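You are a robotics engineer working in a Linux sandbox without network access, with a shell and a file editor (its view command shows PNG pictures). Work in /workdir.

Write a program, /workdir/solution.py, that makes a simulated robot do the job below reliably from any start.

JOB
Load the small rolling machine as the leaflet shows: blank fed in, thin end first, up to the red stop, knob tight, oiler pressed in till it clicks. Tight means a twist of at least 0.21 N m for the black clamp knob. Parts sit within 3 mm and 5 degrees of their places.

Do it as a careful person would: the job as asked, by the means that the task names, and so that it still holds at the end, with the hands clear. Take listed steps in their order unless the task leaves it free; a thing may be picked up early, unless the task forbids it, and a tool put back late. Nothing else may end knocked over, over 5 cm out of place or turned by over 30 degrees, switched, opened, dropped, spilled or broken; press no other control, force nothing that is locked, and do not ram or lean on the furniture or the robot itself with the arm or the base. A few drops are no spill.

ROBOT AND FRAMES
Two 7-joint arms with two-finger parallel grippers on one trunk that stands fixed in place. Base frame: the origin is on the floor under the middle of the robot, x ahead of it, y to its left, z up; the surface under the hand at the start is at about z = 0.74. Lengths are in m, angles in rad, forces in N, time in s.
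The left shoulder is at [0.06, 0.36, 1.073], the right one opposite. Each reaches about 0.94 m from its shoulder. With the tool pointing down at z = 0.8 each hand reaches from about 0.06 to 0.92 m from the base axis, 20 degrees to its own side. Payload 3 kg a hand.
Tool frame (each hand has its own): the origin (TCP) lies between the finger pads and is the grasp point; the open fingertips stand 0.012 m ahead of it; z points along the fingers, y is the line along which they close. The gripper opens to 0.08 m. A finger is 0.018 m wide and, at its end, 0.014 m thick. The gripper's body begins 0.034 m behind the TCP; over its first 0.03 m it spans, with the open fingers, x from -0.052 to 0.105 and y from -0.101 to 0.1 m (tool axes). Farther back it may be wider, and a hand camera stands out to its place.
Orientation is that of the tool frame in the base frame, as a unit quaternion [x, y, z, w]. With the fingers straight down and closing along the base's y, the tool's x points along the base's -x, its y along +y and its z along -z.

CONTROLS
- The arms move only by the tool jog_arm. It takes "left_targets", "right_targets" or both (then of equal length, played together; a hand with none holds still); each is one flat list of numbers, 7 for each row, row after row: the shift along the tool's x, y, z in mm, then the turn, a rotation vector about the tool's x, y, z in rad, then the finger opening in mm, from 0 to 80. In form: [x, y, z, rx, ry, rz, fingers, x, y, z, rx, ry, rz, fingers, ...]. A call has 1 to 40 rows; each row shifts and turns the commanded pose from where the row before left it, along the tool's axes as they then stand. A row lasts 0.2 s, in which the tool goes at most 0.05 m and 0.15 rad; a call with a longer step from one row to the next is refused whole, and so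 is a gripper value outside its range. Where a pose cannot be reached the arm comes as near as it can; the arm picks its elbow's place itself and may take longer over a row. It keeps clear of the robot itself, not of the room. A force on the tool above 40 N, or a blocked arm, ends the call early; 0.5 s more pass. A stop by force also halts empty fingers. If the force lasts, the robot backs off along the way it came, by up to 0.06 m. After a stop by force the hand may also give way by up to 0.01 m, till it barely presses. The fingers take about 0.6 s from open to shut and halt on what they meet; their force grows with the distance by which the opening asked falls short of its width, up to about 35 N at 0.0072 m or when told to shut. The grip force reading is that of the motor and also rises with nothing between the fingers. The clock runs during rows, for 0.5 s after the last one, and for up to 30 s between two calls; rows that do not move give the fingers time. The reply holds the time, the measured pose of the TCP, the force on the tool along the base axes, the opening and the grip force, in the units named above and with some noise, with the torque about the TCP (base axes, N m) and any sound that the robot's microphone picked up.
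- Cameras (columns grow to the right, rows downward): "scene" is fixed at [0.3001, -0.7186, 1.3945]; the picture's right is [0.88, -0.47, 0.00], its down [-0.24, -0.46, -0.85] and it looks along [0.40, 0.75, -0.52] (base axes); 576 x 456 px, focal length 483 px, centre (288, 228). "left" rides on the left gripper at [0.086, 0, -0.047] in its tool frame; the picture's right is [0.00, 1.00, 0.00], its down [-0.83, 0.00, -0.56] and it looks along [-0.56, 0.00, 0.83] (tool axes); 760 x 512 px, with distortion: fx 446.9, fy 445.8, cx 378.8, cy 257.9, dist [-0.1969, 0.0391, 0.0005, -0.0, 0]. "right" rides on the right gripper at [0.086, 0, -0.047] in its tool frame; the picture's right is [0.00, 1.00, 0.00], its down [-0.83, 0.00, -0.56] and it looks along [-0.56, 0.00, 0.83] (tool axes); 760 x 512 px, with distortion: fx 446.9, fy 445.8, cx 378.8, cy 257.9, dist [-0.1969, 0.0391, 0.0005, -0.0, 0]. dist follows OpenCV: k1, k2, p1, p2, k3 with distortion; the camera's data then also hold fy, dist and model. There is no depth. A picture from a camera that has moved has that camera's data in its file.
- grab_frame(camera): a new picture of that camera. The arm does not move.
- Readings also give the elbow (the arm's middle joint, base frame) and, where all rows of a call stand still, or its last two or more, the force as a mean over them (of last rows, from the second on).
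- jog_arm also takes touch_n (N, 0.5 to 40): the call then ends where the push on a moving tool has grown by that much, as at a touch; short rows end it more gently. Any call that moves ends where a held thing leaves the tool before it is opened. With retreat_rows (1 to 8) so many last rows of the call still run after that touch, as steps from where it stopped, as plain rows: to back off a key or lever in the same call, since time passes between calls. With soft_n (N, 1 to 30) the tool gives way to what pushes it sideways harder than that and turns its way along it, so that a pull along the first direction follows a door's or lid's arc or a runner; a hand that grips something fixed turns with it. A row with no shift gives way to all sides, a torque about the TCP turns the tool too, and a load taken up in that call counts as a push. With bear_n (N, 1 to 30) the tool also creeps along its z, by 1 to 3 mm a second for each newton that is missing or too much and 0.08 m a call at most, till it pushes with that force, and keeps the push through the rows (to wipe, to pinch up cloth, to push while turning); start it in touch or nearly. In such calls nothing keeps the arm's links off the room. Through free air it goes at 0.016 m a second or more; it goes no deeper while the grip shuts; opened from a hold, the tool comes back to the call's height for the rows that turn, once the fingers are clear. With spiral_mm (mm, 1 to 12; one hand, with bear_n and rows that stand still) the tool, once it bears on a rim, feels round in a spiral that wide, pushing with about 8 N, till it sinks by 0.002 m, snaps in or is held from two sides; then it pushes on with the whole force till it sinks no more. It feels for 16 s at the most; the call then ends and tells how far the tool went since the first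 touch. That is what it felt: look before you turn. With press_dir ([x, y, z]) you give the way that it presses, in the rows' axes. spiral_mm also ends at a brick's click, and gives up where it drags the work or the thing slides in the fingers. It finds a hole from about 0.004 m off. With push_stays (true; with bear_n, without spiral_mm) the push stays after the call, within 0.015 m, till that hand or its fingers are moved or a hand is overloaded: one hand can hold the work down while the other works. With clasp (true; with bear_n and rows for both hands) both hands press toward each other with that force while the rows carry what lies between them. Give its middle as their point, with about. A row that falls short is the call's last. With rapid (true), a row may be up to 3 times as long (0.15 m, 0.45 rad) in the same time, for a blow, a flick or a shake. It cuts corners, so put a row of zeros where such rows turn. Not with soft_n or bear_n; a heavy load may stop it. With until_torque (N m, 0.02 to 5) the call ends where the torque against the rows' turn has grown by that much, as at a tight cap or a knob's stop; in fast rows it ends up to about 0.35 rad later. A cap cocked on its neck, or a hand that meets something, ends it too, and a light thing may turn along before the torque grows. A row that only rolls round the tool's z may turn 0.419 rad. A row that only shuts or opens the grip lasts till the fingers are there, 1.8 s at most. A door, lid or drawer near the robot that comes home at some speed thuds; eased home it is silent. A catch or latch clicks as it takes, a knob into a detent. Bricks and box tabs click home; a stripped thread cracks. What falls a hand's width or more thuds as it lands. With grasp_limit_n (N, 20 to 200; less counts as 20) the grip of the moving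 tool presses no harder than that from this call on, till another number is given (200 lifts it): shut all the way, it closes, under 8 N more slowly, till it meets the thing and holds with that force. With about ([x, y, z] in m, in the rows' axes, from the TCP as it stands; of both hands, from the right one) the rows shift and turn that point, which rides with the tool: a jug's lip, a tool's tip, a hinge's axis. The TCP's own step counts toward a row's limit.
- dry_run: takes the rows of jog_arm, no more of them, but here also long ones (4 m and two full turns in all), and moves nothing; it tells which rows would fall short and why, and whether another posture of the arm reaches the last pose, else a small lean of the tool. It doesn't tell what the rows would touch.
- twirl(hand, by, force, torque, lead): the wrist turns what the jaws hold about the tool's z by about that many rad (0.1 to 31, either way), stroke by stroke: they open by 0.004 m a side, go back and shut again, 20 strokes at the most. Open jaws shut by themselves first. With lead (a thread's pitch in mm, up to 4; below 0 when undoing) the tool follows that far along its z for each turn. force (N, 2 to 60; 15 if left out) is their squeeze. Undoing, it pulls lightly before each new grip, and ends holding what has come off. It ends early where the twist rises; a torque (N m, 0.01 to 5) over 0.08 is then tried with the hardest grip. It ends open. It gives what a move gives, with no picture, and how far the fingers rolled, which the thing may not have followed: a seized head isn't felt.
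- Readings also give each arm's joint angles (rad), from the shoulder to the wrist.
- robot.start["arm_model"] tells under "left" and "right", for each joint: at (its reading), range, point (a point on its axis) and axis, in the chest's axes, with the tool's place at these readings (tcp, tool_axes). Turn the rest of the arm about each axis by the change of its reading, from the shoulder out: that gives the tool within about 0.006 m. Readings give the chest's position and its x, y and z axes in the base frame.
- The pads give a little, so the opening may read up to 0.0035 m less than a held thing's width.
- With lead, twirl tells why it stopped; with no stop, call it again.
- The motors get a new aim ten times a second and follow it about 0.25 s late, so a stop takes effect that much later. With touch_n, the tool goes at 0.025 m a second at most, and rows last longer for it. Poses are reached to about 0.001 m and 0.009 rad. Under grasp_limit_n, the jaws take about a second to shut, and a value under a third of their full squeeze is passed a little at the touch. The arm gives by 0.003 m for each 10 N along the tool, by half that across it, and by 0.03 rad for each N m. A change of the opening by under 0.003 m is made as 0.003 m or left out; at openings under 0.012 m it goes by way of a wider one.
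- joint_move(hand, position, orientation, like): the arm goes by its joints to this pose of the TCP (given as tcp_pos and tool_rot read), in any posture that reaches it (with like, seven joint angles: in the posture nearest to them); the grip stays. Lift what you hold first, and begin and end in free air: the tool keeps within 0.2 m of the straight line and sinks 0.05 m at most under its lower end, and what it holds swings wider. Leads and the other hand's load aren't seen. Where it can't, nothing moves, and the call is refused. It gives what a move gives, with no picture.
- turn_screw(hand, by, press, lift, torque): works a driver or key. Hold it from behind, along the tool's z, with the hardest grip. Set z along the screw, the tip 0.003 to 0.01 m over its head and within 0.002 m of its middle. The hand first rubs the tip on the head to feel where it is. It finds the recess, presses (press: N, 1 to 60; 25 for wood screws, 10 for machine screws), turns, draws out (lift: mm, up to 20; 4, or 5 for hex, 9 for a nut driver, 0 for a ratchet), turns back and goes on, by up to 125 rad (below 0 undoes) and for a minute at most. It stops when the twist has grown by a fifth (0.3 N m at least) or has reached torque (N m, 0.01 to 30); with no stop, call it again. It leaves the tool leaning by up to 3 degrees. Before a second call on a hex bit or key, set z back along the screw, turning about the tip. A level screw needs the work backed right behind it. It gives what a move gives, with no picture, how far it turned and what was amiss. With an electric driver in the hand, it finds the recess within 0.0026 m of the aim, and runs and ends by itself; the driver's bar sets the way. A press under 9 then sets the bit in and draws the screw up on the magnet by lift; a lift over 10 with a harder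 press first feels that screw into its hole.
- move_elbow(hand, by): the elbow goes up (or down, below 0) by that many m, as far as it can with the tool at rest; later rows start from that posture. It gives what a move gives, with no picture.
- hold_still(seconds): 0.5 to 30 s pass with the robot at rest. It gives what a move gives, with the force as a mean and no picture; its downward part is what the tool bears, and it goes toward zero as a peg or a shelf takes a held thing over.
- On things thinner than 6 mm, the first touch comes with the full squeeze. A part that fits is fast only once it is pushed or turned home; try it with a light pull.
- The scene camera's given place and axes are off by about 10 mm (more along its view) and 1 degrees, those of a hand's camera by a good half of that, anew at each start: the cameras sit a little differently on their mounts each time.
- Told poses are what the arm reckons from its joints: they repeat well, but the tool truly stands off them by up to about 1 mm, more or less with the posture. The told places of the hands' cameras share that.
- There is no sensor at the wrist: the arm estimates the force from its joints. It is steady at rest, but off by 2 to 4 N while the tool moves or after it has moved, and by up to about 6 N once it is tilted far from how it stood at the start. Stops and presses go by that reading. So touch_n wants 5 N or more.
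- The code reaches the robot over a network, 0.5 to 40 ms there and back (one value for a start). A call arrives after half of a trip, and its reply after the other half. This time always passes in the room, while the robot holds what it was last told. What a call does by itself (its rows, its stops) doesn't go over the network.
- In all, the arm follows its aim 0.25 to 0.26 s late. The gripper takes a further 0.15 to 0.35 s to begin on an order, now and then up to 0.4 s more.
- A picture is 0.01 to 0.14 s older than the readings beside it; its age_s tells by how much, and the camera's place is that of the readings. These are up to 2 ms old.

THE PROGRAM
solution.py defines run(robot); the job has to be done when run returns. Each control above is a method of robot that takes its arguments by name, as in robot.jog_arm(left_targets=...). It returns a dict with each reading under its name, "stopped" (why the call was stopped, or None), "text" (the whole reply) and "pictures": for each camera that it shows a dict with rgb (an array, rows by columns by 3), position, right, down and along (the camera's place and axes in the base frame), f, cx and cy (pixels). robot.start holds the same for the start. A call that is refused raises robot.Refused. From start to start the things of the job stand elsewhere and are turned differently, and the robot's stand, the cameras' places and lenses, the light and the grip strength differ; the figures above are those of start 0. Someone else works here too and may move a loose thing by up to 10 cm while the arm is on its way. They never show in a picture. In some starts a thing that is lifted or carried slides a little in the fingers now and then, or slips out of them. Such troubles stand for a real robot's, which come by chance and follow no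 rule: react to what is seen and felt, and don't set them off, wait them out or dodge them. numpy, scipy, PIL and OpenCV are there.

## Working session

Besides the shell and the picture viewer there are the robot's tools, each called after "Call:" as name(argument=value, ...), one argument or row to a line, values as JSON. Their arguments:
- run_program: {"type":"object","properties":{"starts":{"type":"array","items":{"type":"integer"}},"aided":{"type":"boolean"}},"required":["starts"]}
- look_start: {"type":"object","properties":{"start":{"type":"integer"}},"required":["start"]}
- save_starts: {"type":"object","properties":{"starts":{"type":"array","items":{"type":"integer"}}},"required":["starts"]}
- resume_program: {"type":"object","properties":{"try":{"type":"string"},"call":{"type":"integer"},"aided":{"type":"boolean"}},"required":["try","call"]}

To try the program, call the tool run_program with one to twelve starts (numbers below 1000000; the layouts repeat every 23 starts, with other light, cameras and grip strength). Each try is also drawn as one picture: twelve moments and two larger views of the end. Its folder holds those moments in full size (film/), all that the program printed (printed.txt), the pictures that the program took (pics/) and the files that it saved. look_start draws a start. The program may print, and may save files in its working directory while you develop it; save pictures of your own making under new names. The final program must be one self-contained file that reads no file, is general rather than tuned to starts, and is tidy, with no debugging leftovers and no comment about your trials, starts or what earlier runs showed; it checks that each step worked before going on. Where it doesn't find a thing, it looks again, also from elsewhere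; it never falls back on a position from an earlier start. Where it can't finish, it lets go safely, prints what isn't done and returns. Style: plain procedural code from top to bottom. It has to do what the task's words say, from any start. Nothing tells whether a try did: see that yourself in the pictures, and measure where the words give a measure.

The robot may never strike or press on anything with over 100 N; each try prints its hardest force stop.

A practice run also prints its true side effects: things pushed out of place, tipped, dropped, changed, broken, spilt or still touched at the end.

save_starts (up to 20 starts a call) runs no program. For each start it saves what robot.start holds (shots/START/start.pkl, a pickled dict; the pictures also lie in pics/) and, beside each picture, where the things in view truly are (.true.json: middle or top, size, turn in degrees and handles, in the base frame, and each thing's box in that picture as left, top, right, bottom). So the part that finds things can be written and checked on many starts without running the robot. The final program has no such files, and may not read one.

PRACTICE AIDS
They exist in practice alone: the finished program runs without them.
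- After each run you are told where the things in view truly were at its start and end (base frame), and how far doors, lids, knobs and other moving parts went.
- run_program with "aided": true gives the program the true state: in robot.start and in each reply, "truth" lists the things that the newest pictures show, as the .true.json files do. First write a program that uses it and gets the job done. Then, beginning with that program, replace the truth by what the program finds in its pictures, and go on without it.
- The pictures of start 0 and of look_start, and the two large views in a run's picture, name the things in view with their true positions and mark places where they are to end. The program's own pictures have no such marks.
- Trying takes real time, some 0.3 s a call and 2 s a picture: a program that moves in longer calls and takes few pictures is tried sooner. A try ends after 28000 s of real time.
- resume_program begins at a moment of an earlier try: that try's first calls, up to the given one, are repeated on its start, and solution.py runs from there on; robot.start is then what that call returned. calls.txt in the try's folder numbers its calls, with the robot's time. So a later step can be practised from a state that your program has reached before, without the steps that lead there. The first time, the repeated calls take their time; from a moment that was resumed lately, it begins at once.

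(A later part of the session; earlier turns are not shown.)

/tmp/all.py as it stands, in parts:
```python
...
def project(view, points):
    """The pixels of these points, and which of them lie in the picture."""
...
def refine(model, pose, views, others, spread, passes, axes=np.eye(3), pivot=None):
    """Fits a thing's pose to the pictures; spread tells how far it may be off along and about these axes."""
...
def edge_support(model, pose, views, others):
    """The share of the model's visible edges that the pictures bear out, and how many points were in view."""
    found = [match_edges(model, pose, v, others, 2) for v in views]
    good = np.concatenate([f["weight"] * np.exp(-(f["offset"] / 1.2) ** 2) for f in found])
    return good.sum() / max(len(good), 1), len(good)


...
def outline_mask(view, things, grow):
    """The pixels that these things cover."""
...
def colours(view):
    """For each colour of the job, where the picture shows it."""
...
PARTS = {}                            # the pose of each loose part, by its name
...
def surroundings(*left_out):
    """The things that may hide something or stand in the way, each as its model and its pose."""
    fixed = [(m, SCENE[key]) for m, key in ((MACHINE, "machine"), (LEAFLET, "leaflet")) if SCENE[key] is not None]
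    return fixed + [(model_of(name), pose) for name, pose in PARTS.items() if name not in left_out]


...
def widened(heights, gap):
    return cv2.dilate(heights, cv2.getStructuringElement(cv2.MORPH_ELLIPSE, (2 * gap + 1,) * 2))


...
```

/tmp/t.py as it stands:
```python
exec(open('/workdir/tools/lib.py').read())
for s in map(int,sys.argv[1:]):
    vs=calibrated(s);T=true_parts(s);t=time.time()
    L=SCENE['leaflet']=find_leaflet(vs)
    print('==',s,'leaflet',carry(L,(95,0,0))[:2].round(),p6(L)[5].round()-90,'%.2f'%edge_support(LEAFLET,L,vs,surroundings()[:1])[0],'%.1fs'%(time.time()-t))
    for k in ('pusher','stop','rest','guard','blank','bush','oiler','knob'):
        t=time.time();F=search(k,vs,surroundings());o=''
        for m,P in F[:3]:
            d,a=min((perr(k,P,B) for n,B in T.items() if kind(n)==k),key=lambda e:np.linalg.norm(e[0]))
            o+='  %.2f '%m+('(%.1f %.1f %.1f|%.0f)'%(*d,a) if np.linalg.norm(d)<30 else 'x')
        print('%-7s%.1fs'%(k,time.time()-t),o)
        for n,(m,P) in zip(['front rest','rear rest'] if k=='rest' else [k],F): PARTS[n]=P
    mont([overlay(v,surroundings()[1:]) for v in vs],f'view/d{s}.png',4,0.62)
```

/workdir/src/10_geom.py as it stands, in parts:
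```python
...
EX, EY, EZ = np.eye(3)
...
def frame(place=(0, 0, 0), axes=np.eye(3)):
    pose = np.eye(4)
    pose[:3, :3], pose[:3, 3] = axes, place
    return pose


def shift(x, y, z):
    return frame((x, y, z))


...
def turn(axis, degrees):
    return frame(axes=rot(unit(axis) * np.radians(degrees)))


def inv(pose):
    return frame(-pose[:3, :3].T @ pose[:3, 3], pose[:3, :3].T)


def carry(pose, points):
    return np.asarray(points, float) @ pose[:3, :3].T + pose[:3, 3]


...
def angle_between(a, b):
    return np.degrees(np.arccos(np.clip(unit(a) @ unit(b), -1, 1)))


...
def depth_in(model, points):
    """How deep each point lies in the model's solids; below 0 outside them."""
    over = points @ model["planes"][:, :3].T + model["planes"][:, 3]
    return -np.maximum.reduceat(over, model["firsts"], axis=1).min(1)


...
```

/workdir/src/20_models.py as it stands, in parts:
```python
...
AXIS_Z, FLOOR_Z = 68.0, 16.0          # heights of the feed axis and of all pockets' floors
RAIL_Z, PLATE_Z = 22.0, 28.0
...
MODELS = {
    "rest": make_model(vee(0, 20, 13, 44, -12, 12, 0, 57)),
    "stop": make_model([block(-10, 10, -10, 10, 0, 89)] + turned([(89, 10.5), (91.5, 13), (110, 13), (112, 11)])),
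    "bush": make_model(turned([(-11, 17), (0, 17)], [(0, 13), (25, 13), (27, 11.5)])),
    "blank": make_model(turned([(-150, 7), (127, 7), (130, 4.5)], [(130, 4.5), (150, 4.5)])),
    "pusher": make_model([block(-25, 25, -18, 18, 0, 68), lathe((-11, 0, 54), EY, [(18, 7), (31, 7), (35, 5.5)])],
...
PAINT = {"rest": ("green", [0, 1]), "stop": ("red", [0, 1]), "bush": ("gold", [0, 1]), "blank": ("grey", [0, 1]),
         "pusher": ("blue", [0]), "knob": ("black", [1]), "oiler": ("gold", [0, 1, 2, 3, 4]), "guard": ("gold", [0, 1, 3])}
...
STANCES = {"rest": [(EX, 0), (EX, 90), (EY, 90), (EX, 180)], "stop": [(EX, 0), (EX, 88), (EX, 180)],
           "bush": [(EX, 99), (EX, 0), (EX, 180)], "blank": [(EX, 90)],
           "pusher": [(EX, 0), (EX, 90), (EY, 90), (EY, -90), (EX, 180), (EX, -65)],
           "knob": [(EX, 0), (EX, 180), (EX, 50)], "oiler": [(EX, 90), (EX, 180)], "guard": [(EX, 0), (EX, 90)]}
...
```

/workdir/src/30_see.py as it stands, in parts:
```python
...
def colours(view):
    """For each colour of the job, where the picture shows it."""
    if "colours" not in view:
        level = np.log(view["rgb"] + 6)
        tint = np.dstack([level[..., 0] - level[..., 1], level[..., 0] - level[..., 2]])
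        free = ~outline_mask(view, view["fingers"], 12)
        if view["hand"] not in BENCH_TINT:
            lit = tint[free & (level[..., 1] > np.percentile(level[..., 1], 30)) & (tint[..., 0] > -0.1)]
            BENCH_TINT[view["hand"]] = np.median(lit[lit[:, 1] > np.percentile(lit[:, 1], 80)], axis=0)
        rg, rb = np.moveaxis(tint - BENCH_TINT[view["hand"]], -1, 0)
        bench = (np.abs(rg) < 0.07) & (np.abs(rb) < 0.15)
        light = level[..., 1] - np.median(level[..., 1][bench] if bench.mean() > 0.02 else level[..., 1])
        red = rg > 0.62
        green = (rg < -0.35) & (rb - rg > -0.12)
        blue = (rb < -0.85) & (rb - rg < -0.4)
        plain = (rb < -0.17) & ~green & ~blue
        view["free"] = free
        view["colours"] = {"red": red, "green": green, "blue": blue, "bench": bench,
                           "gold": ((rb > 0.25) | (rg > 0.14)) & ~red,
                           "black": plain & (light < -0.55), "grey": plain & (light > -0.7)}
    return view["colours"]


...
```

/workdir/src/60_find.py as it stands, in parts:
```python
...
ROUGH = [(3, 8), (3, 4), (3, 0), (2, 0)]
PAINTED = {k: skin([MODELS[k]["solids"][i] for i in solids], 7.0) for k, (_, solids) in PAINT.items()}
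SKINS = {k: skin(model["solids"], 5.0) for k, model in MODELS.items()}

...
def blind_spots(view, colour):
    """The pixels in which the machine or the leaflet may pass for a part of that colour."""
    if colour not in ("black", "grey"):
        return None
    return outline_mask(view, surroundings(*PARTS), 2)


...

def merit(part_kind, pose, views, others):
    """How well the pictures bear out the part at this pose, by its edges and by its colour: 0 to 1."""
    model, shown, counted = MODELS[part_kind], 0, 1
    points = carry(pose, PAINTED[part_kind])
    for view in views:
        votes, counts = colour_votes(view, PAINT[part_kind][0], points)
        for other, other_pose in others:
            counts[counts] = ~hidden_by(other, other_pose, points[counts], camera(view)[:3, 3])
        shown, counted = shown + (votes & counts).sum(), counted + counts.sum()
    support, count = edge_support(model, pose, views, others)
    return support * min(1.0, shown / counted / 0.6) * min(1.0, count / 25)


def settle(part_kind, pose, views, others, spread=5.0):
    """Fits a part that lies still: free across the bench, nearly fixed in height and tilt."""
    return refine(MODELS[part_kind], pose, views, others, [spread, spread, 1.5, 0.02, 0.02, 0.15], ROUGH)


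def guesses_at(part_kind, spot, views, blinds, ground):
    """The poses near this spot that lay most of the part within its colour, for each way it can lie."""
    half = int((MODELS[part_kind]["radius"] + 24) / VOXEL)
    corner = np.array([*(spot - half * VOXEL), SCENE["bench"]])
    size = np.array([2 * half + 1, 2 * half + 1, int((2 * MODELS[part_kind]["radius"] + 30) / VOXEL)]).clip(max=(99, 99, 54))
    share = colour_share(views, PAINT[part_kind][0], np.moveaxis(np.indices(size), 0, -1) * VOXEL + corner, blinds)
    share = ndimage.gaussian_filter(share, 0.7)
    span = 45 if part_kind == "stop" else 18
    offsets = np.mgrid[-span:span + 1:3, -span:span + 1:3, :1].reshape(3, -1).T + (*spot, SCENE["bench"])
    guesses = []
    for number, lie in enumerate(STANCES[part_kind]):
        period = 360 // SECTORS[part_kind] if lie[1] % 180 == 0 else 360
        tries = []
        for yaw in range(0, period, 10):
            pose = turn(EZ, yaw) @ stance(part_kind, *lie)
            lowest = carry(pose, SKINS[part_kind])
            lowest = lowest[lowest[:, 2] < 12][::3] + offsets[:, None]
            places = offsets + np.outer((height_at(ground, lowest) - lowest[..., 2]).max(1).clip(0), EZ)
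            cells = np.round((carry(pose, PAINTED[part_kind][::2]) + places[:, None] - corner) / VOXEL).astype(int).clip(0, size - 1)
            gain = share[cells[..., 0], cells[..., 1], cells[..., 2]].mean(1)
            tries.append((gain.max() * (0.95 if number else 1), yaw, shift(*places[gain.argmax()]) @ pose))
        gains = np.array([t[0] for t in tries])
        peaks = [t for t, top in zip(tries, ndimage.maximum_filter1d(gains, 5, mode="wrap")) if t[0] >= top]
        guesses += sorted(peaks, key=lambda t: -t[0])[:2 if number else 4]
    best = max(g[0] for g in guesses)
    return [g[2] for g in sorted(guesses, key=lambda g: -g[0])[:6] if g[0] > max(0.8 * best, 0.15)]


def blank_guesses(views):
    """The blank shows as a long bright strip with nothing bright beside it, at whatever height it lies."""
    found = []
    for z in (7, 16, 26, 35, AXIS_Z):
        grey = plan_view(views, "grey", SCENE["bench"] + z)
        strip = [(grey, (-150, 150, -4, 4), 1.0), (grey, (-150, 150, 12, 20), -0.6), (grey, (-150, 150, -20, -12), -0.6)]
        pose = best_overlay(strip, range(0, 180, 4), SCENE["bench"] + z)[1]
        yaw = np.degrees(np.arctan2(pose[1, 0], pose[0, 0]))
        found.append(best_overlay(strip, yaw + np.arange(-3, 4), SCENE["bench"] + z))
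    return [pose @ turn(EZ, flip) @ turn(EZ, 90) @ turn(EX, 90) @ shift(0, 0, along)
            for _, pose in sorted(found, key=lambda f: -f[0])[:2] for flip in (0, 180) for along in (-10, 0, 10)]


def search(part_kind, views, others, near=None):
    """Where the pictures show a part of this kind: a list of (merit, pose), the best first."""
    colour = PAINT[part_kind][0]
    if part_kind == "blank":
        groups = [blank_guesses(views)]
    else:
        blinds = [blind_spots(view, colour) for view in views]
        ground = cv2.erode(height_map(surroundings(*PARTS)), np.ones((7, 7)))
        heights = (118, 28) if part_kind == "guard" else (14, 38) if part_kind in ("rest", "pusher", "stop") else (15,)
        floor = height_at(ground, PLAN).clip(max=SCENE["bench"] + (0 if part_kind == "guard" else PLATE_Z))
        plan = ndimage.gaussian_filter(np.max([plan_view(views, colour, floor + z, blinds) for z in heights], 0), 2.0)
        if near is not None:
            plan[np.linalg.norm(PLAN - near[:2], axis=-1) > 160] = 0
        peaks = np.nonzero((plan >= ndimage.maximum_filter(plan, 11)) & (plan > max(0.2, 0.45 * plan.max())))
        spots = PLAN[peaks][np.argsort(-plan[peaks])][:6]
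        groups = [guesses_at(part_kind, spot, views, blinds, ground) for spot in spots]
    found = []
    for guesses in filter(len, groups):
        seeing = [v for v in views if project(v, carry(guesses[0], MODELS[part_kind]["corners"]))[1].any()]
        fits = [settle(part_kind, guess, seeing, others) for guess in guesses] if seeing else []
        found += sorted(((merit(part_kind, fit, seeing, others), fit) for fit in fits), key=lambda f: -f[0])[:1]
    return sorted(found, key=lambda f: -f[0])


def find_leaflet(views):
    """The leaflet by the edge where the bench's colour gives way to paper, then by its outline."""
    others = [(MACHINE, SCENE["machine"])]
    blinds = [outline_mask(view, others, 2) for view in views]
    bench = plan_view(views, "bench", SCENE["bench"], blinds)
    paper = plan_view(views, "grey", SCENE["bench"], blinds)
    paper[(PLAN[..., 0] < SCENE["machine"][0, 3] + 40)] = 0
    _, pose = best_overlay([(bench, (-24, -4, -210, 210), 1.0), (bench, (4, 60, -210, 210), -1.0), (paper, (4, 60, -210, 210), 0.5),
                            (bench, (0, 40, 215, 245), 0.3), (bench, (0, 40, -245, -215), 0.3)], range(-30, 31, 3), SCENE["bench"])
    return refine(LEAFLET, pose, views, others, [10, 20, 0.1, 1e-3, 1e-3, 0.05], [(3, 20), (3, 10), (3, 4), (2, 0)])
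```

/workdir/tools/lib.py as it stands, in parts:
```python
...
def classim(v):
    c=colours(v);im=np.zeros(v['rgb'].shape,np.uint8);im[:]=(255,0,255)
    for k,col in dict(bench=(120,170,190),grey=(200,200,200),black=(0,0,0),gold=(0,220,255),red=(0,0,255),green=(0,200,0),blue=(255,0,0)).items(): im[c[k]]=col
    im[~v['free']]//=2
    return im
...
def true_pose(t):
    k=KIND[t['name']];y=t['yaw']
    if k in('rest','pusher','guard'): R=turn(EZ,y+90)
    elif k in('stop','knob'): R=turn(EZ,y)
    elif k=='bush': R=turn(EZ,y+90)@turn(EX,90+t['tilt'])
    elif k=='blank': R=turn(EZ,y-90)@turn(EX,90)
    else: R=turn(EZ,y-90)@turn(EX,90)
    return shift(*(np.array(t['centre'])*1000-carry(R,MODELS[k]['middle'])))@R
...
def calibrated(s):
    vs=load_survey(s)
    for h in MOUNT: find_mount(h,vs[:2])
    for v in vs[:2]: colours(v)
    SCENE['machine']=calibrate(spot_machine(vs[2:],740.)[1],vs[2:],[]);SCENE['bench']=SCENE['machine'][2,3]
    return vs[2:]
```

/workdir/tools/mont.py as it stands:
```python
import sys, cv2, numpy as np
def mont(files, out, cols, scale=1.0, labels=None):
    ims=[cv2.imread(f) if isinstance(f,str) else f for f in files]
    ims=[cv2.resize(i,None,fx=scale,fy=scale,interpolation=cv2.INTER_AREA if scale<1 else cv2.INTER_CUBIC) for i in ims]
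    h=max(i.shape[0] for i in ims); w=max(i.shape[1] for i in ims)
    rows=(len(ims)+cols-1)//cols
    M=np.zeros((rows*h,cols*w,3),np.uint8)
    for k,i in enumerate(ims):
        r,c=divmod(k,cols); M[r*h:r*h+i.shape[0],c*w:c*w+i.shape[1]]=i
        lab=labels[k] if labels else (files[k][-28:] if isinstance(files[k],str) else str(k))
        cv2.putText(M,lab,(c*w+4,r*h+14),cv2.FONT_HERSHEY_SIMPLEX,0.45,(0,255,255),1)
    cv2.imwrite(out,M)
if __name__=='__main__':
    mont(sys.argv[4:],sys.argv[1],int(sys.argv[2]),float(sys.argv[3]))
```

View /workdir/view/d1.png

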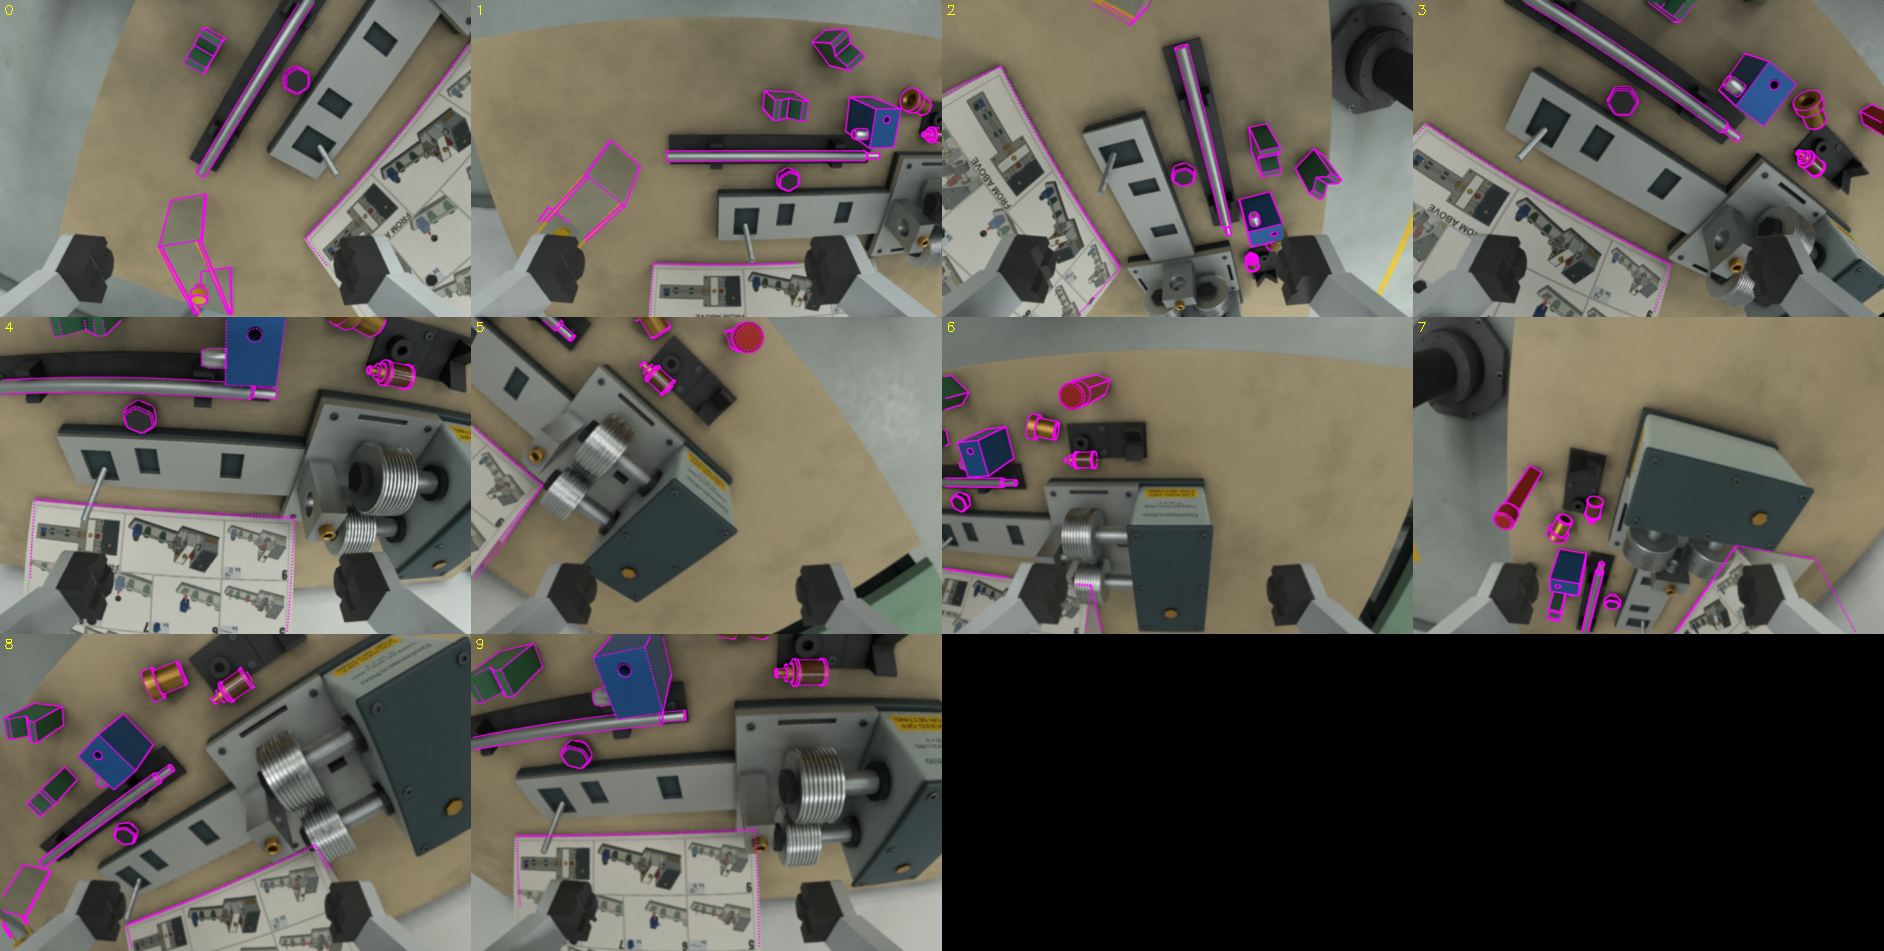

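```bash
cd /workdir && python - <<'EOF'
s=open('src/60_find.py').read()
a=s.index('def settle');b=s.index('def guesses_at')
s=s[:a]+'''def fit_lying(part_kind, pose, views, others, leaning=False):
    """Fits a part that lies still, and gives its merit too. Unless it may lean, its height and tilt are kept."""
    tilt = (6.0 if leaning else 0.05) / MODELS[part_kind]["radius"]
    pose = refine(MODELS[part_kind], pose, views, others, [6, 6, 4 if leaning else 0.15, tilt, tilt, 0.2], ROUGH)
    return merit(part_kind, pose, views, others), pose


def best_fit(part_kind, guesses, views, others):
    """The best of the fits from these guesses; a leaning one counts only where it is clearly better."""
    views = [v for v in views if project(v, carry(guesses[0], MODELS[part_kind]["corners"]))[1].any()]
    if not views:
        return 0.0, guesses[0]
    level = max((fit_lying(part_kind, guess, views, others) for guess in guesses), key=lambda fit: fit[0])
    leaning = fit_lying(part_kind, level[1], views, others, True)
    return leaning if leaning[0] > level[0] + (0.06 if len(views) > 1 else 0.15) else level


'''+s[b:]
s=s.replace("for yaw in range(0, period, 10):","for yaw in range(0, period, 4 if part_kind == \"guard\" else 10):")
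s=s.replace("for z in (7, 16, 26, 35, AXIS_Z):","for z in (7, 26, RAIL_Z + 7, AXIS_Z):")
s=s.replace("sorted(found, key=lambda f: -f[0])[:2] for flip","sorted(found, key=lambda f: -f[0])[:3] for flip")
a=s.index('    found = []\n    for guesses in filter');b=s.index('def find_leaflet')
s=s[:a]+'''    found = [best_fit(part_kind, guesses, views, others) for guesses in groups if guesses]
    for model, pose in others:
        found = [f for f in found if depth_in(model, carry(inv(pose) @ f[1], PAINTED[part_kind])).clip(-6, 0).mean() < -3.5]
    return sorted(found, key=lambda f: -f[0])


'''+s[b:]
open('src/60_find.py','w').write(s)
s=open('tools/lib.py').read()
s=s.replace("R=turn(EZ,y+90)@turn(EX,90+t['tilt'])","R=turn(EZ,y-90)@turn(EX,90+t['tilt'])")
s=s.replace("elif k=='blank': R=turn(EZ,y-90)@turn(EX,90)\n    else: R=turn(EZ,y-90)@turn(EX,90)","elif k=='blank': R=turn(EZ,y-90)@turn(EX,90)\n    else: R=turn(EZ,(y if t['centre'][2]<0.755 else -90)+90)@turn(EX,90)")
s=s.replace("elif k in('stop','knob'): R=turn(EZ,y)","elif k in('stop','knob'): R=turn(EZ,y+(30 if k=='knob' else 0))")
open('tools/lib.py','w').write(s)
EOF
sed -i "s/        print('%-7s%.1fs'%(k,time.time()-t),o)/        line_+=' '+k[:3]+o/; s/    for k in ('pusher'/    line_=''\n    for k in ('pusher'/; s/    mont(\[overlay/    print(line_);mont([overlay/; s/F\[:3\]/F[:3 if k=='rest' else 2]/; s/'(%.1f %.1f %.1f|%.0f)'%(\*d,a)/'(%.1f|%.0f)'%(np.linalg.norm(d),a)/; s/o+='  %.2f '/o+=' %.2f'/" /tmp/t.py; cp /tmp/t.py tools/test_find.py
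(python tools/test_find.py 0 1 3 5 7 8 > /tmp/a.txt 2>&1 &  python tools/test_find.py 13 14 15 21 22 > /tmp/b.txt 2>&1; wait); cat /tmp/a.txt /tmp/b.txt
```

```text
== 0 leaflet [1088.   40.] -89.0 0.44 1.1s
 pus 0.63(1.4|0) sto 0.67(0.6|1) res 0.69(1.2|1) 0.65(1.9|1) gua 0.53(2.8|0) 0.08x bla 0.73(1.9|0) bus 0.58(0.9|0) 0.19x oil 0.41(0.8|179) 0.01x kno 0.61(2.4|3) 0.10x
== 1 leaflet [1053. -203.] -91.0 0.50 1.4s
 pus 0.73(0.5|0) sto 0.51(1.7|1) res 0.73(0.6|1) 0.69(0.9|0) gua 0.58(0.5|0) 0.14x bla 0.67(0.5|0) bus 0.53(2.1|1) 0.18x oil 0.42(1.7|180) 0.02x kno 0.58(0.9|0) 0.39x
== 3 leaflet [1029. -472.] -91.0 0.47 1.1s
 pus 0.74(1.1|0) sto 0.61(2.0|12) 0.05x res 0.64(0.9|0) 0.60(1.6|0) gua 0.56(1.6|0) 0.06x bla 0.70(1.2|0) bus 0.59(0.6|0) 0.19x oil 0.42(1.2|179) kno 0.65(1.1|3) 0.35x
== 5 leaflet [1089.    4.] -95.0 0.49 1.0s
 pus 0.60(16.8|179) sto 0.60(1.5|0) 0.07x res 0.70(0.5|1) 0.66(1.0|1) gua 0.50(0.7|0) 0.19x bla 0.74(0.2|0) bus 0.54(1.3|0) 0.31x oil 0.44(0.8|179) 0.37x kno 0.62(1.0|0) 0.18x
== 7 leaflet [1115.  -67.] -89.0 0.51 0.9s
 pus 0.72(0.6|0) sto 0.46(0.6|180) 0.20(12.4|180) res 0.70(1.7|0) 0.62(2.0|1) gua 0.54(1.3|0) 0.05x bla 0.38(3.3|180) bus 0.59(0.9|0) 0.19x oil 0.43(0.5|180) 0.05x kno 0.65(0.9|0) 0.08x
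== 8 leaflet [1027.  -52.] -84.0 0.54 0.7s
 pus 0.78(1.2|0) sto 0.56(1.4|1) res 0.72(1.2|0) 0.67(1.4|1) gua 0.57(1.1|0) 0.06x bla 0.76(0.9|0) bus 0.65(1.1|0) 0.22x oil 0.42(1.2|163) 0.04x kno 0.59(0.4|0) 0.10x
== 13 leaflet [1025.   11.] -99.0 0.50 1.1s
 pus 0.72(1.0|0) sto 0.59(1.5|1) 0.07x res 0.66(1.5|0) 0.60(1.5|0) gua 0.60(1.8|0) 0.14x bla 0.68(1.3|0) bus 0.61(0.8|0) 0.22x oil 0.41(1.4|180) 0.01x kno 0.66(1.6|3) 0.00x
== 14 leaflet [1059. -152.] -88.0 0.48 1.2s
 pus 0.71(1.6|0) sto 0.62(1.1|2) res 0.72(0.7|0) 0.60(0.6|0) gua 0.55(0.5|0) 0.03x bla 0.66(0.8|0) bus 0.58(1.1|29) 0.19x oil 0.48(0.8|180) 0.00x kno 0.59(0.9|0) 0.25x
== 15 leaflet [ 980. -283.] -94.0 0.49 0.8s
 pus 0.71(0.5|0) sto 0.54(1.5|0) res 0.60(1.9|1) 0.58(0.6|0) gua 0.55(0.6|0) 0.04x bla 0.52(1.0|1) bus 0.55(1.7|2) 0.20x oil 0.36(2.4|180) 0.01x kno 0.50(1.0|2) 0.36x
== 21 leaflet [1093. -198.] -72.0 0.51 1.0s
 pus 0.67(1.2|180) sto 0.61(1.4|0) 0.12(18.7|180) res 0.66(1.0|1) 0.24(1.5|62) gua 0.56(1.2|0) 0.05x bla 0.76(1.0|0) bus 0.51(1.2|0) 0.30x oil 0.32(13.5|91) 0.29x kno 0.51(0.5|0) 0.28x
== 22 leaflet [1056.  -86.] -95.0 0.48 0.7s
 pus 0.71(1.7|0) sto 0.66(0.5|2) res 0.69(0.6|0) 0.67(0.9|180) gua 0.51(1.7|0) 0.07x bla 0.48(1.1|0) bus 0.71x 0.60(0.9|0) oil 0.44(0.4|180) 0.27x kno 0.61(1.6|0) 0.08x
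```

View /workdir/view/d21.png

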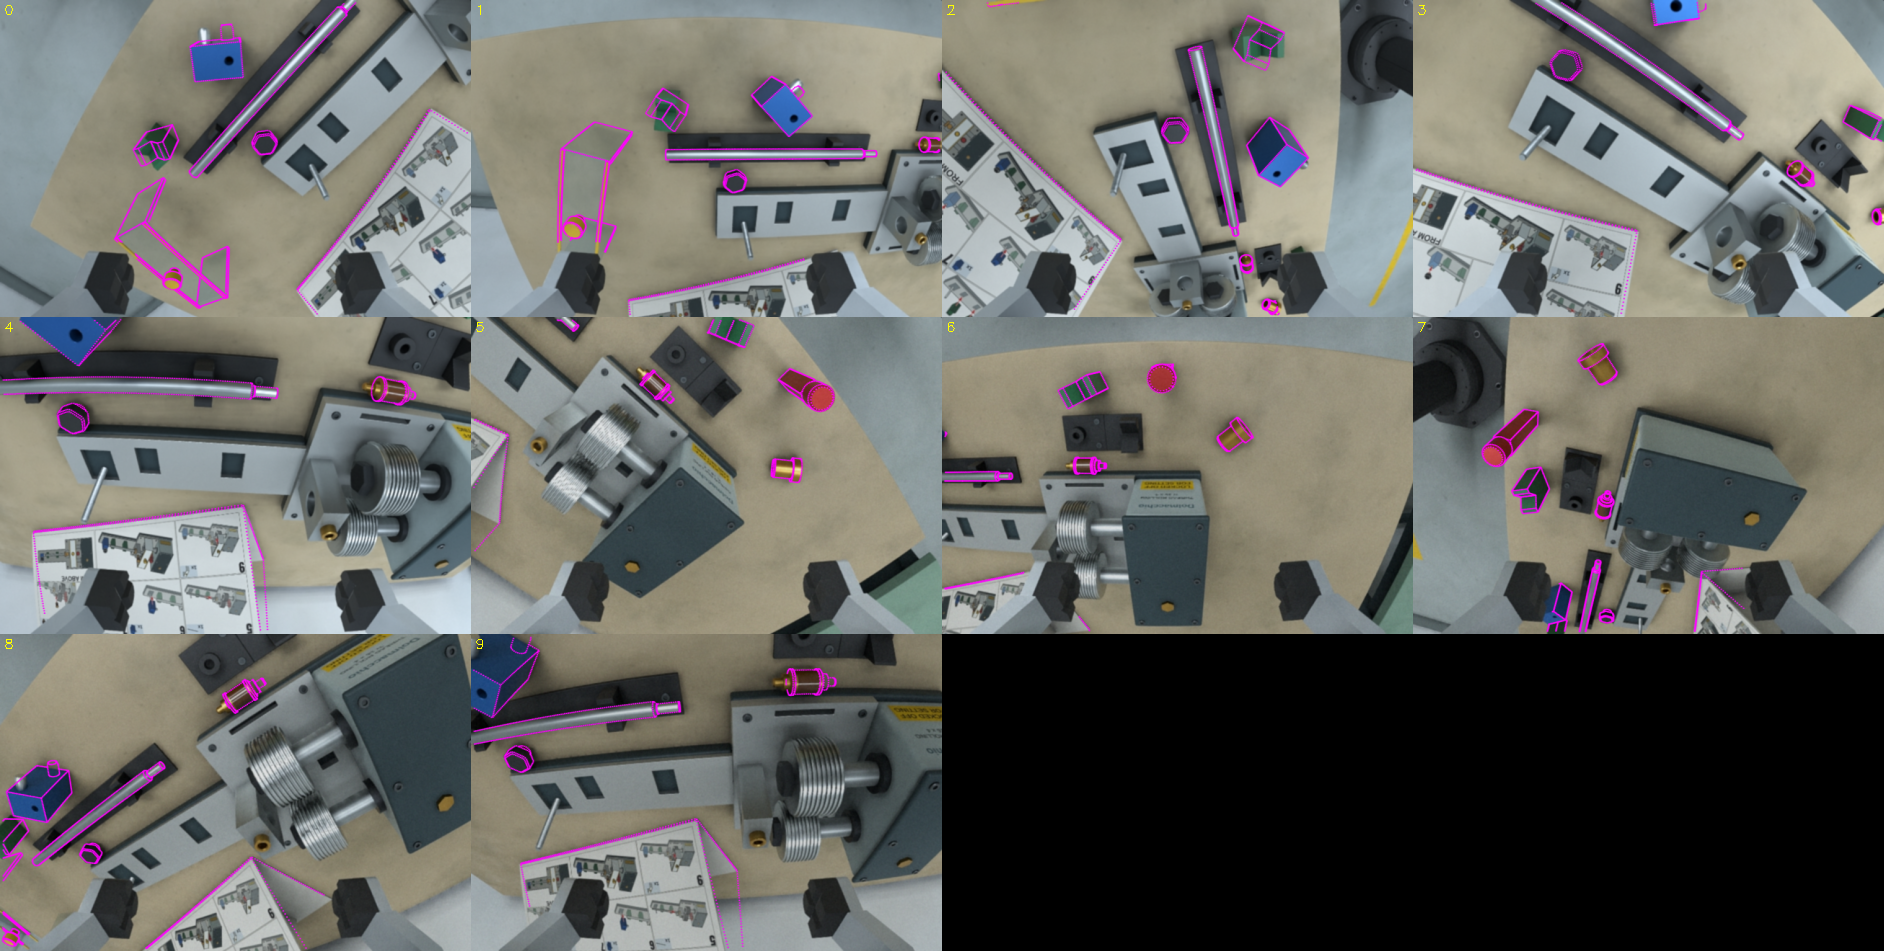

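```bash
cd /workdir && python - <<'EOF'
s=open('src/60_find.py').read()
a=s.index('def merit');b=s.index('def guesses_at')
s=s[:a]+'''def colour_match(part_kind, pose, views):
    """How much of the part's outline its colour fills, less what spills over it: 0 to 1."""
    colour, painted = PAINT[part_kind]
    solids = [MODELS[part_kind]["solids"][i] for i in painted]
    filled, total = 0, 1
    for view in views:
        outlines = [project(view, carry(pose, part["corners"]))[0].round().astype(np.int32) for part in solids]
        low = (np.vstack(outlines).min(0) - 14).clip(0)
        crop = np.s_[low[1]:max(np.vstack(outlines)[:, 1].max() + 14, 0), low[0]:max(np.vstack(outlines)[:, 0].max() + 14, 0)]
        shown, free = colours(view)[colour][crop], view["free"][crop]
        if shown.size:
            inside = np.zeros(shown.shape, np.uint8)
            for outline in outlines:
                cv2.fillConvexPoly(inside, cv2.convexHull(outline - low.astype(np.int32)), 1)
            around = (widened(inside, 12) > widened(inside, 2)) & ~blind_spots(view, colour)[crop]
            filled += (shown & free & (inside > 0)).sum()
            total += (free & (inside > 0)).sum() + (shown & free & around).sum()
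    return filled / total


def judge(part_kind, pose, views, others):
    """A fit with its merit (0 to 1) and its weight of evidence, by the part's edges and its colour."""
    support, count = edge_support(MODELS[part_kind], pose, views, others)
    match = colour_match(part_kind, pose, views)
    return {"pose": pose, "merit": support * min(1.0, match / 0.5) * min(1.0, count / 25),
            "evidence": (support - 0.2) * count * match}


def fit_lying(part_kind, pose, views, others, leaning=False):
    """Fits a part that lies still. Unless it may lean, its height and tilt are kept."""
    tilt = (6.0 if leaning else 0.05) / MODELS[part_kind]["radius"]
    spread = [6, 6, 4 if leaning else 0.15, tilt, tilt, 0.2]
    return judge(part_kind, refine(MODELS[part_kind], pose, views, others, spread, ROUGH), views, others)


def best_fit(part_kind, guesses, views, others):
    """The best of the fits from these guesses; a leaning one counts only where it is clearly better."""
    views = [v for v in views if project(v, carry(guesses[0], MODELS[part_kind]["corners"]))[1].any()]
    if not views:
        return {"pose": guesses[0], "merit": 0.0, "evidence": 0.0}
    level = max((fit_lying(part_kind, guess, views, others) for guess in guesses), key=lambda fit: fit["evidence"])
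    leaning = fit_lying(part_kind, level["pose"], views, others, True)
    return leaning if leaning["merit"] > level["merit"] + (0.06 if len(views) > 1 else 0.15) else level


def look_alikes(part_kind, pose):
    """The pose, and those that are easily taken for it: turned about the vertical, or end for end."""
    centre = frame(carry(pose, BODY_MIDDLE.get(part_kind, MODELS[part_kind]["middle"])))
    angles = (0, 30, 60) if part_kind == "stop" else (0, 20, 40) if part_kind == "knob" else (0, 180)
    return [centre @ turn(EZ, angle) @ inv(centre) @ pose for angle in angles]


'''+s[b:]
s=s.replace('''SKINS = {''','''BODY_MIDDLE = {"pusher": (0, 0, 34), "oiler": (0, 0, 29.5)}
SKINS = {''')
s=s.replace('''    if colour not in ("black", "grey"):
        return None
    return outline_mask(view, surroundings(*PARTS), 2)''','''    if "fixed" not in view:
        view["fixed"] = outline_mask(view, surroundings(*PARTS), 2)
    return view["fixed"] & (colour in ("black", "grey"))''')
s=s.replace("tries.append((gain.max() * (0.95 if number else 1), yaw, shift(*places[gain.argmax()]) @ pose))","tries.append((gain.max(), shift(*places[gain.argmax()]) @ pose))")
s=s.replace('''        guesses += sorted(peaks, key=lambda t: -t[0])[:2 if number else 4]
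    best = max(g[0] for g in guesses)
    return [g[2] for g in sorted(guesses, key=lambda g: -g[0])[:6] if g[0] > max(0.8 * best, 0.15)]''','''        guesses += sorted(peaks, key=lambda t: -t[0])[:2 if number else 4]
    best = max(gain for gain, _ in guesses)
    return [pose for gain, pose in guesses if gain > max(0.75 * best, 0.15)]''')
a=s.index('    found = [best_fit(');b=s.index('def find_leaflet')
s=s[:a]+'''    found = [best_fit(part_kind, guesses, views, others) for guesses in groups if guesses]
    found = [best_fit(part_kind, look_alikes(part_kind, fit["pose"]), views, others) for fit in found if fit["merit"] > 0.1]
    for model, pose in others:
        found = [f for f in found if (depth_in(model, carry(inv(pose) @ f["pose"], PAINTED[part_kind])) > -2).mean() < 0.3]
    return sorted(found, key=lambda fit: -fit["merit"])


'''+s[b:]
s=s.replace("a list of (merit, pose), the best first","a list of fits, the best first")
open('src/60_find.py','w').write(s)
s=open('tools/lib.py').read()
s=s.replace("else -90)+90)@turn(EX,90)","else -90)-90)@turn(EX,90)")
open('tools/lib.py','w').write(s)
s=open('tools/test_find.py').read()
s=s.replace("F=search(k,vs,surroundings())","F=[(f['merit'],f['pose']) for f in search(k,vs,surroundings())]").replace("print(line_)","print(line_,'%.0fs'%(time.time()-t0))").replace("    line_=''","    line_='';t0=time.time()")
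s=s.replace("    print('==',s,'leaflet'","    if 0:print('==',s,'leaflet'").replace("line_=''","line_=str(s)")
open('tools/test_find.py','w').write(s)
EOF
cat > /tmp/t2.py <<'EOF'
exec(open('/workdir/tools/lib.py').read())
ims=[]
for s in (21,7,22):
    vs=calibrated(s);ims+=[classim(vs[1]),classim(vs[9])]
mont(ims,'view/o.png',3,0.8)
EOF
python /tmp/t2.py
(python tools/test_find.py 0 1 3 5 7 8 > /tmp/a.txt 2>&1 &  python tools/test_find.py 13 14 15 21 22 > /tmp/b.txt 2>&1; wait); cat /tmp/a.txt /tmp/b.txt
```

```text
0 pus 0.64(1.4|0) sto 0.68(0.6|1) res 0.69(1.2|1) 0.66(1.9|1) gua 0.54(2.8|0) bla 0.73(1.9|0) bus 0.58(0.9|0) 0.26x oil 0.40(1.1|1) kno 0.62(2.4|3) 19s
1 pus 0.73(0.5|0) sto 0.56(1.7|1) res 0.73(0.6|1) 0.69(0.8|0) gua 0.58(0.5|0) bla 0.68(0.6|0) bus 0.54(2.1|1) 0.19x oil 0.43(1.7|0) kno 0.58(0.8|0) 0.16x 22s
3 pus 0.74(1.0|0) sto 0.34(1.4|180) res 0.64(0.9|0) 0.61(1.6|0) gua 0.56(1.5|0) bla 0.70(1.1|0) bus 0.59(0.6|0) 0.26x oil 0.42(1.3|0) kno 0.66(1.0|2) 0.29x 24s
5 pus 0.74(0.4|0) sto 0.61(1.5|0) res 0.70(0.5|1) 0.67(1.1|1) gua 0.50(0.7|0) 0.15x bla 0.74(0.2|0) bus 0.59x 0.54(1.3|0) oil 0.44(1.0|1) 0.28x kno 0.64(0.8|0) 0.10x 19s
7 pus 0.72(0.7|0) sto 0.47(0.6|180) 0.46(1.2|180) res 0.70(1.7|0) 0.62(2.0|1) gua 0.54(1.3|0) bla 0.37(3.2|0) bus 0.59(0.9|0) 0.28x oil 0.43(0.5|0) 0.23x kno 0.66(0.9|0) 21s
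8 pus 0.78(1.2|0) sto 0.63(1.5|0) res 0.72(1.2|0) 0.68(1.5|1) gua 0.57(1.1|0) bla 0.76(0.8|0) bus 0.65(1.1|0) 0.27x oil 0.42(1.2|17) 0.15x kno 0.65(0.5|0) 22s
13 pus 0.72(1.0|0) sto 0.50(1.5|1) res 0.66(1.5|0) 0.59(1.5|1) gua 0.60(1.9|0) 0.12x bla 0.68(1.3|0) bus 0.62(0.8|0) 0.25x oil 0.41(1.4|1) 0.09x kno 0.66(1.6|3) 20s
14 pus 0.72(1.5|0) sto 0.63(1.1|2) res 0.73(0.7|0) 0.60(0.6|0) gua 0.55(0.5|0) bla 0.66(0.8|0) bus 0.58(1.1|29) 0.26x oil 0.49(0.8|0) kno 0.61(0.8|1) 0.18x 22s
15 pus 0.70(0.5|0) sto 0.55(1.5|0) res 0.61(1.9|1) 0.59(0.6|0) gua 0.55(0.6|0) bla 0.52(1.0|1) bus 0.55(1.7|2) 0.23x oil 0.36(2.5|0) 0.17x kno 0.51(1.0|1) 0.38x 19s
21 pus 0.72(1.2|0) sto 0.61(1.5|0) 0.11(18.6|180) res 0.67(1.0|1) 0.25(1.5|64) gua 0.56(1.4|0) bla 0.76(0.9|0) bus 0.51(1.2|0) 0.50x oil 0.41(1.0|91) 0.18x kno 0.52(0.5|0) 0.27x 19s
22 pus 0.71(1.7|0) sto 0.66(0.6|2) res 0.69(0.6|0) 0.67(0.9|180) gua 0.51(1.7|0) bla 0.46(1.0|0) bus 0.80x 0.60(0.9|0) oil 0.44(0.4|0) 0.27x kno 0.66(1.5|0) 18s
```

View /workdir/view/o.png

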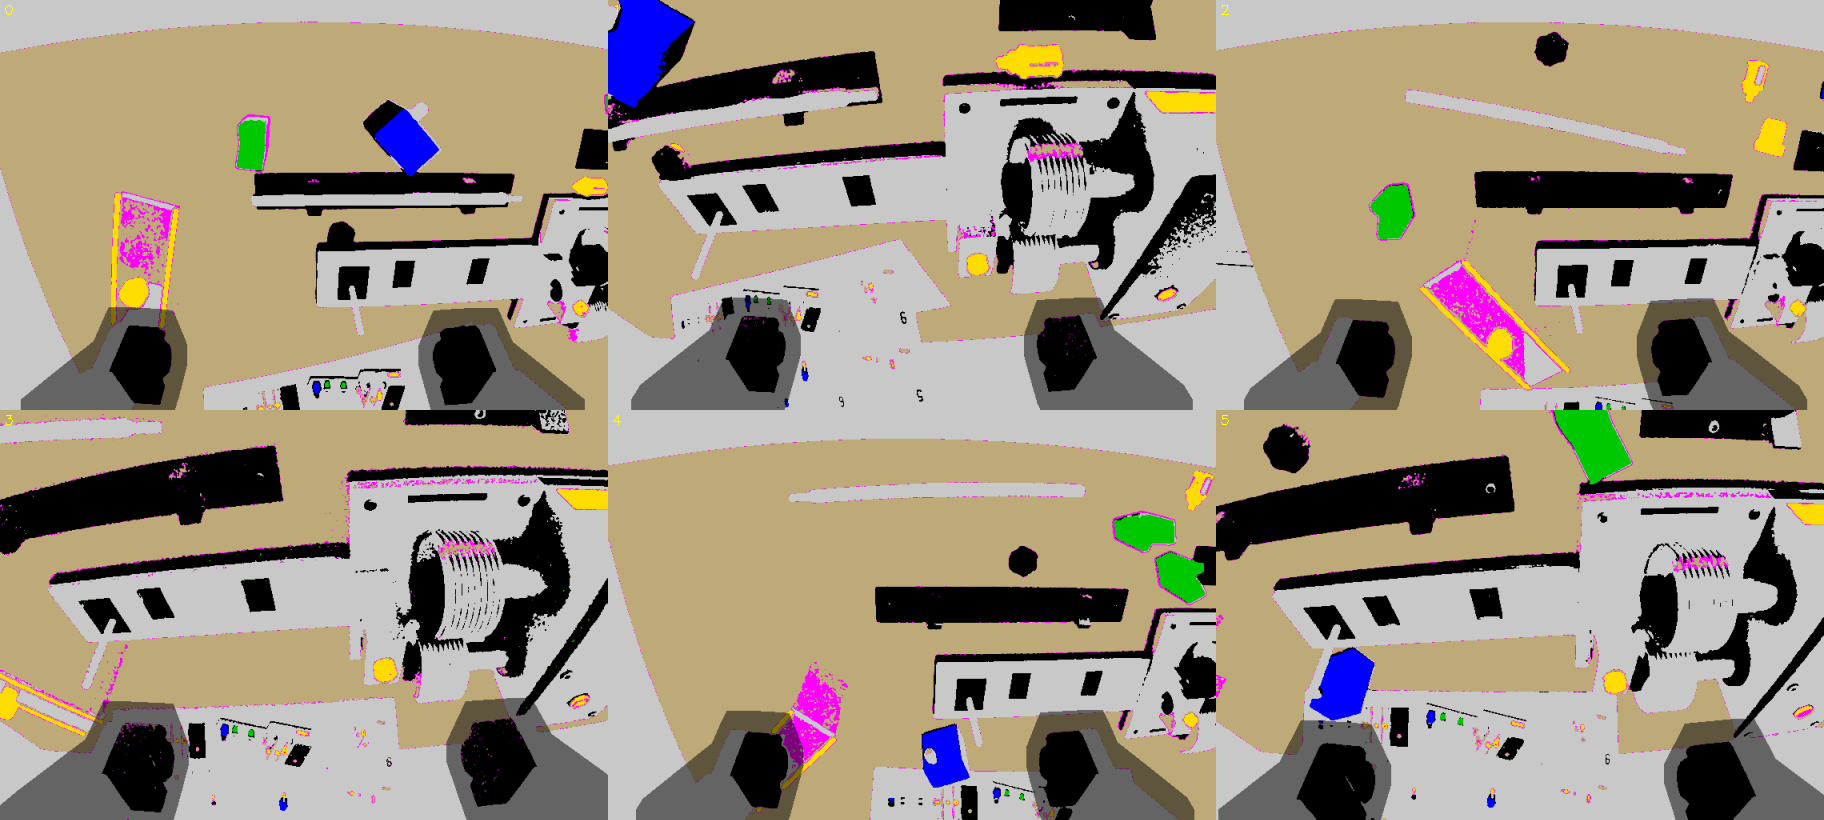

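```bash
cd /workdir && python - <<'EOF'
s=open('src/60_find.py').read()
s=s.replace('''        guesses += sorted(peaks, key=lambda t: -t[0])[:2 if number else 4]
''','''        guesses += sorted(peaks, key=lambda t: -t[0])[:2] + ([] if number or part_kind == "guard" else tries[::2])
''')
s=s.replace('''    return {"pose": pose, "merit": support * min(1.0, match / 0.5) * min(1.0, count / 25),
            "evidence": (support - 0.2) * count * match}''','''    usual = abs(angle_between(pose[:3, 2], EZ) - STANCES[part_kind][0][1]) < 20
    return {"pose": pose, "merit": support * min(1.0, match / 0.5) * min(1.0, count / 40),
            "evidence": (support - 0.2) * count * match * (1.0 if usual else 0.85)}''')
s=s.replace('''    return sorted(found, key=lambda fit: -fit["merit"])''','''    return sorted(found, key=lambda fit: -fit["evidence"])''')
open('src/60_find.py','w').write(s)
s=open('src/30_see.py').read()
s=s.replace("blue = (rb < -0.85) & (rb - rg < -0.4)","blue = (rb < -0.8) & (rb - rg < -0.33)")
open('src/30_see.py','w').write(s)
s=open('tools/test_find.py').read()
s=s.replace("F=[(f['merit'],f['pose']) for f in search(k,vs,surroundings())]","G=search(k,vs,surroundings());F=[(f['merit'],f['pose']) for f in G]").replace("for m,P in F[:3 if k=='rest' else 2]:","for (m,P),g in zip(F[:3 if k=='rest' else 2],G):").replace("o+=' %.2f'%m+","o+=' %.2f/%.0f'%(m,g['evidence'])+").replace("else 'x')","else 'x'+(str(P[:3,3].round()) if m>.35 else ''))")
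open('tools/test_find.py','w').write(s)
EOF
(python tools/test_find.py 0 1 3 5 7 8 > /tmp/a.txt 2>&1 &  python tools/test_find.py 13 14 15 21 22 > /tmp/b.txt 2>&1; wait); cat /tmp/a.txt /tmp/b.txt
```

```text
0 pus 0.64/351(1.4|0) sto 0.68/340(0.6|1) res 0.66/732(1.9|1) 0.69/284(1.2|1) gua 0.54/626(2.8|0) bla 0.73/1274(1.9|0) bus 0.58/260(0.9|0) 0.26/18x oil 0.40/122(1.1|1) kno 0.62/162(2.4|3) 26s
1 pus 0.73/832(0.5|0) sto 0.56/203(1.7|1) res 0.73/650(0.6|1) 0.69/342(0.8|0) gua 0.58/587(0.5|0) bla 0.68/1147(0.6|0) bus 0.54/306(2.1|1) 0.24/24x oil 0.43/397(1.7|0) kno 0.58/383(0.8|0) 0.13/2x 36s
3 pus 0.74/810(1.0|0) sto 0.57/138(1.5|1) res 0.64/648(0.9|0) 0.61/624(1.6|0) gua 0.56/1485(1.5|0) bla 0.70/1284(1.1|0) bus 0.59/445(0.6|0) 0.27/30x oil 0.42/236(1.3|0) kno 0.66/156(1.0|3) 0.29/7x 32s
5 pus 0.74/289(0.4|0) sto 0.61/168(1.5|0) res 0.70/677(0.5|1) 0.67/339(1.1|1) gua 0.50/404(0.7|0) 0.15/11x bla 0.74/1336(0.2|0) bus 0.54/199(1.3|0) 0.26/23x oil 0.44/231(1.0|1) 0.74/17x[ 896. -366.  752.] kno 0.64/272(0.8|0) 0.10/-1x 28s
7 pus 0.72/308(0.7|0) sto 0.70/203(1.2|1) 0.69/197(0.8|1) res 0.70/322(1.7|0) 0.62/218(2.0|1) gua 0.54/1286(1.3|0) bla 0.37/224(3.2|0) bus 0.59/396(0.9|0) 0.27/36x oil 0.43/286(0.5|0) 0.23/2x kno 0.66/141(0.9|0) 40s
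8 pus 0.78/438(1.2|0) sto 0.63/258(1.5|0) res 0.72/527(1.2|0) 0.68/389(1.5|1) gua 0.57/739(1.1|0) bla 0.76/1413(0.8|0) bus 0.65/405(1.1|0) 0.27/45x oil 0.42/425(1.2|17) 0.22/2x kno 0.65/233(0.5|0) 42s
13 pus 0.72/797(1.0|0) sto 0.50/133(1.5|1) res 0.66/325(1.5|0) 0.59/314(1.5|1) gua 0.60/705(1.9|0) 0.12/6x bla 0.68/1181(1.3|0) bus 0.62/349(0.8|0) 0.25/19x oil 0.41/197(1.4|0) 0.11/-8x kno 0.66/146(1.6|3) 29s
14 pus 0.72/352(1.5|0) sto 0.63/297(1.1|2) res 0.60/400(0.6|0) 0.73/253(0.7|0) gua 0.55/1883(0.5|0) bla 0.66/1147(0.8|0) bus 0.58/544(1.1|29) 0.26/29x oil 0.49/303(0.8|0) kno 0.61/209(0.8|1) 0.18/2x 33s
15 pus 0.70/411(0.5|0) sto 0.55/276(1.5|0) res 0.59/655(0.6|0) 0.61/221(1.9|1) gua 0.55/948(0.6|0) bla 0.52/470(1.0|1) bus 0.55/282(1.7|2) 0.25/32x oil 0.36/223(2.5|0) 0.16/-1x kno 0.51/317(1.0|1) 0.38/6x[782. 665. 762.] 34s
21 pus 0.72/692(1.2|0) sto 0.61/241(1.5|0) 0.11/-6(18.6|180) res 0.68/313(1.4|0) 0.67/294(1.0|1) gua 0.56/526(1.4|0) bla 0.76/1378(0.9|0) bus 0.51/213(1.2|0) 0.27/47x oil 0.41/370(1.0|91) 0.40/7x[ 878. -760.  753.] kno 0.52/274(0.5|0) 0.29/5x 36s
22 pus 0.71/847(1.7|0) sto 0.66/319(0.6|2) res 0.69/748(0.6|0) 0.75/599(0.9|1) gua 0.51/590(1.7|0) bla 0.49/240(1.2|0) bus 0.60/213(0.9|0) 0.27/24x oil 0.44/214(0.4|0) 0.77/21x[ 924. -500.  752.] kno 0.66/315(1.5|0) 31s
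```

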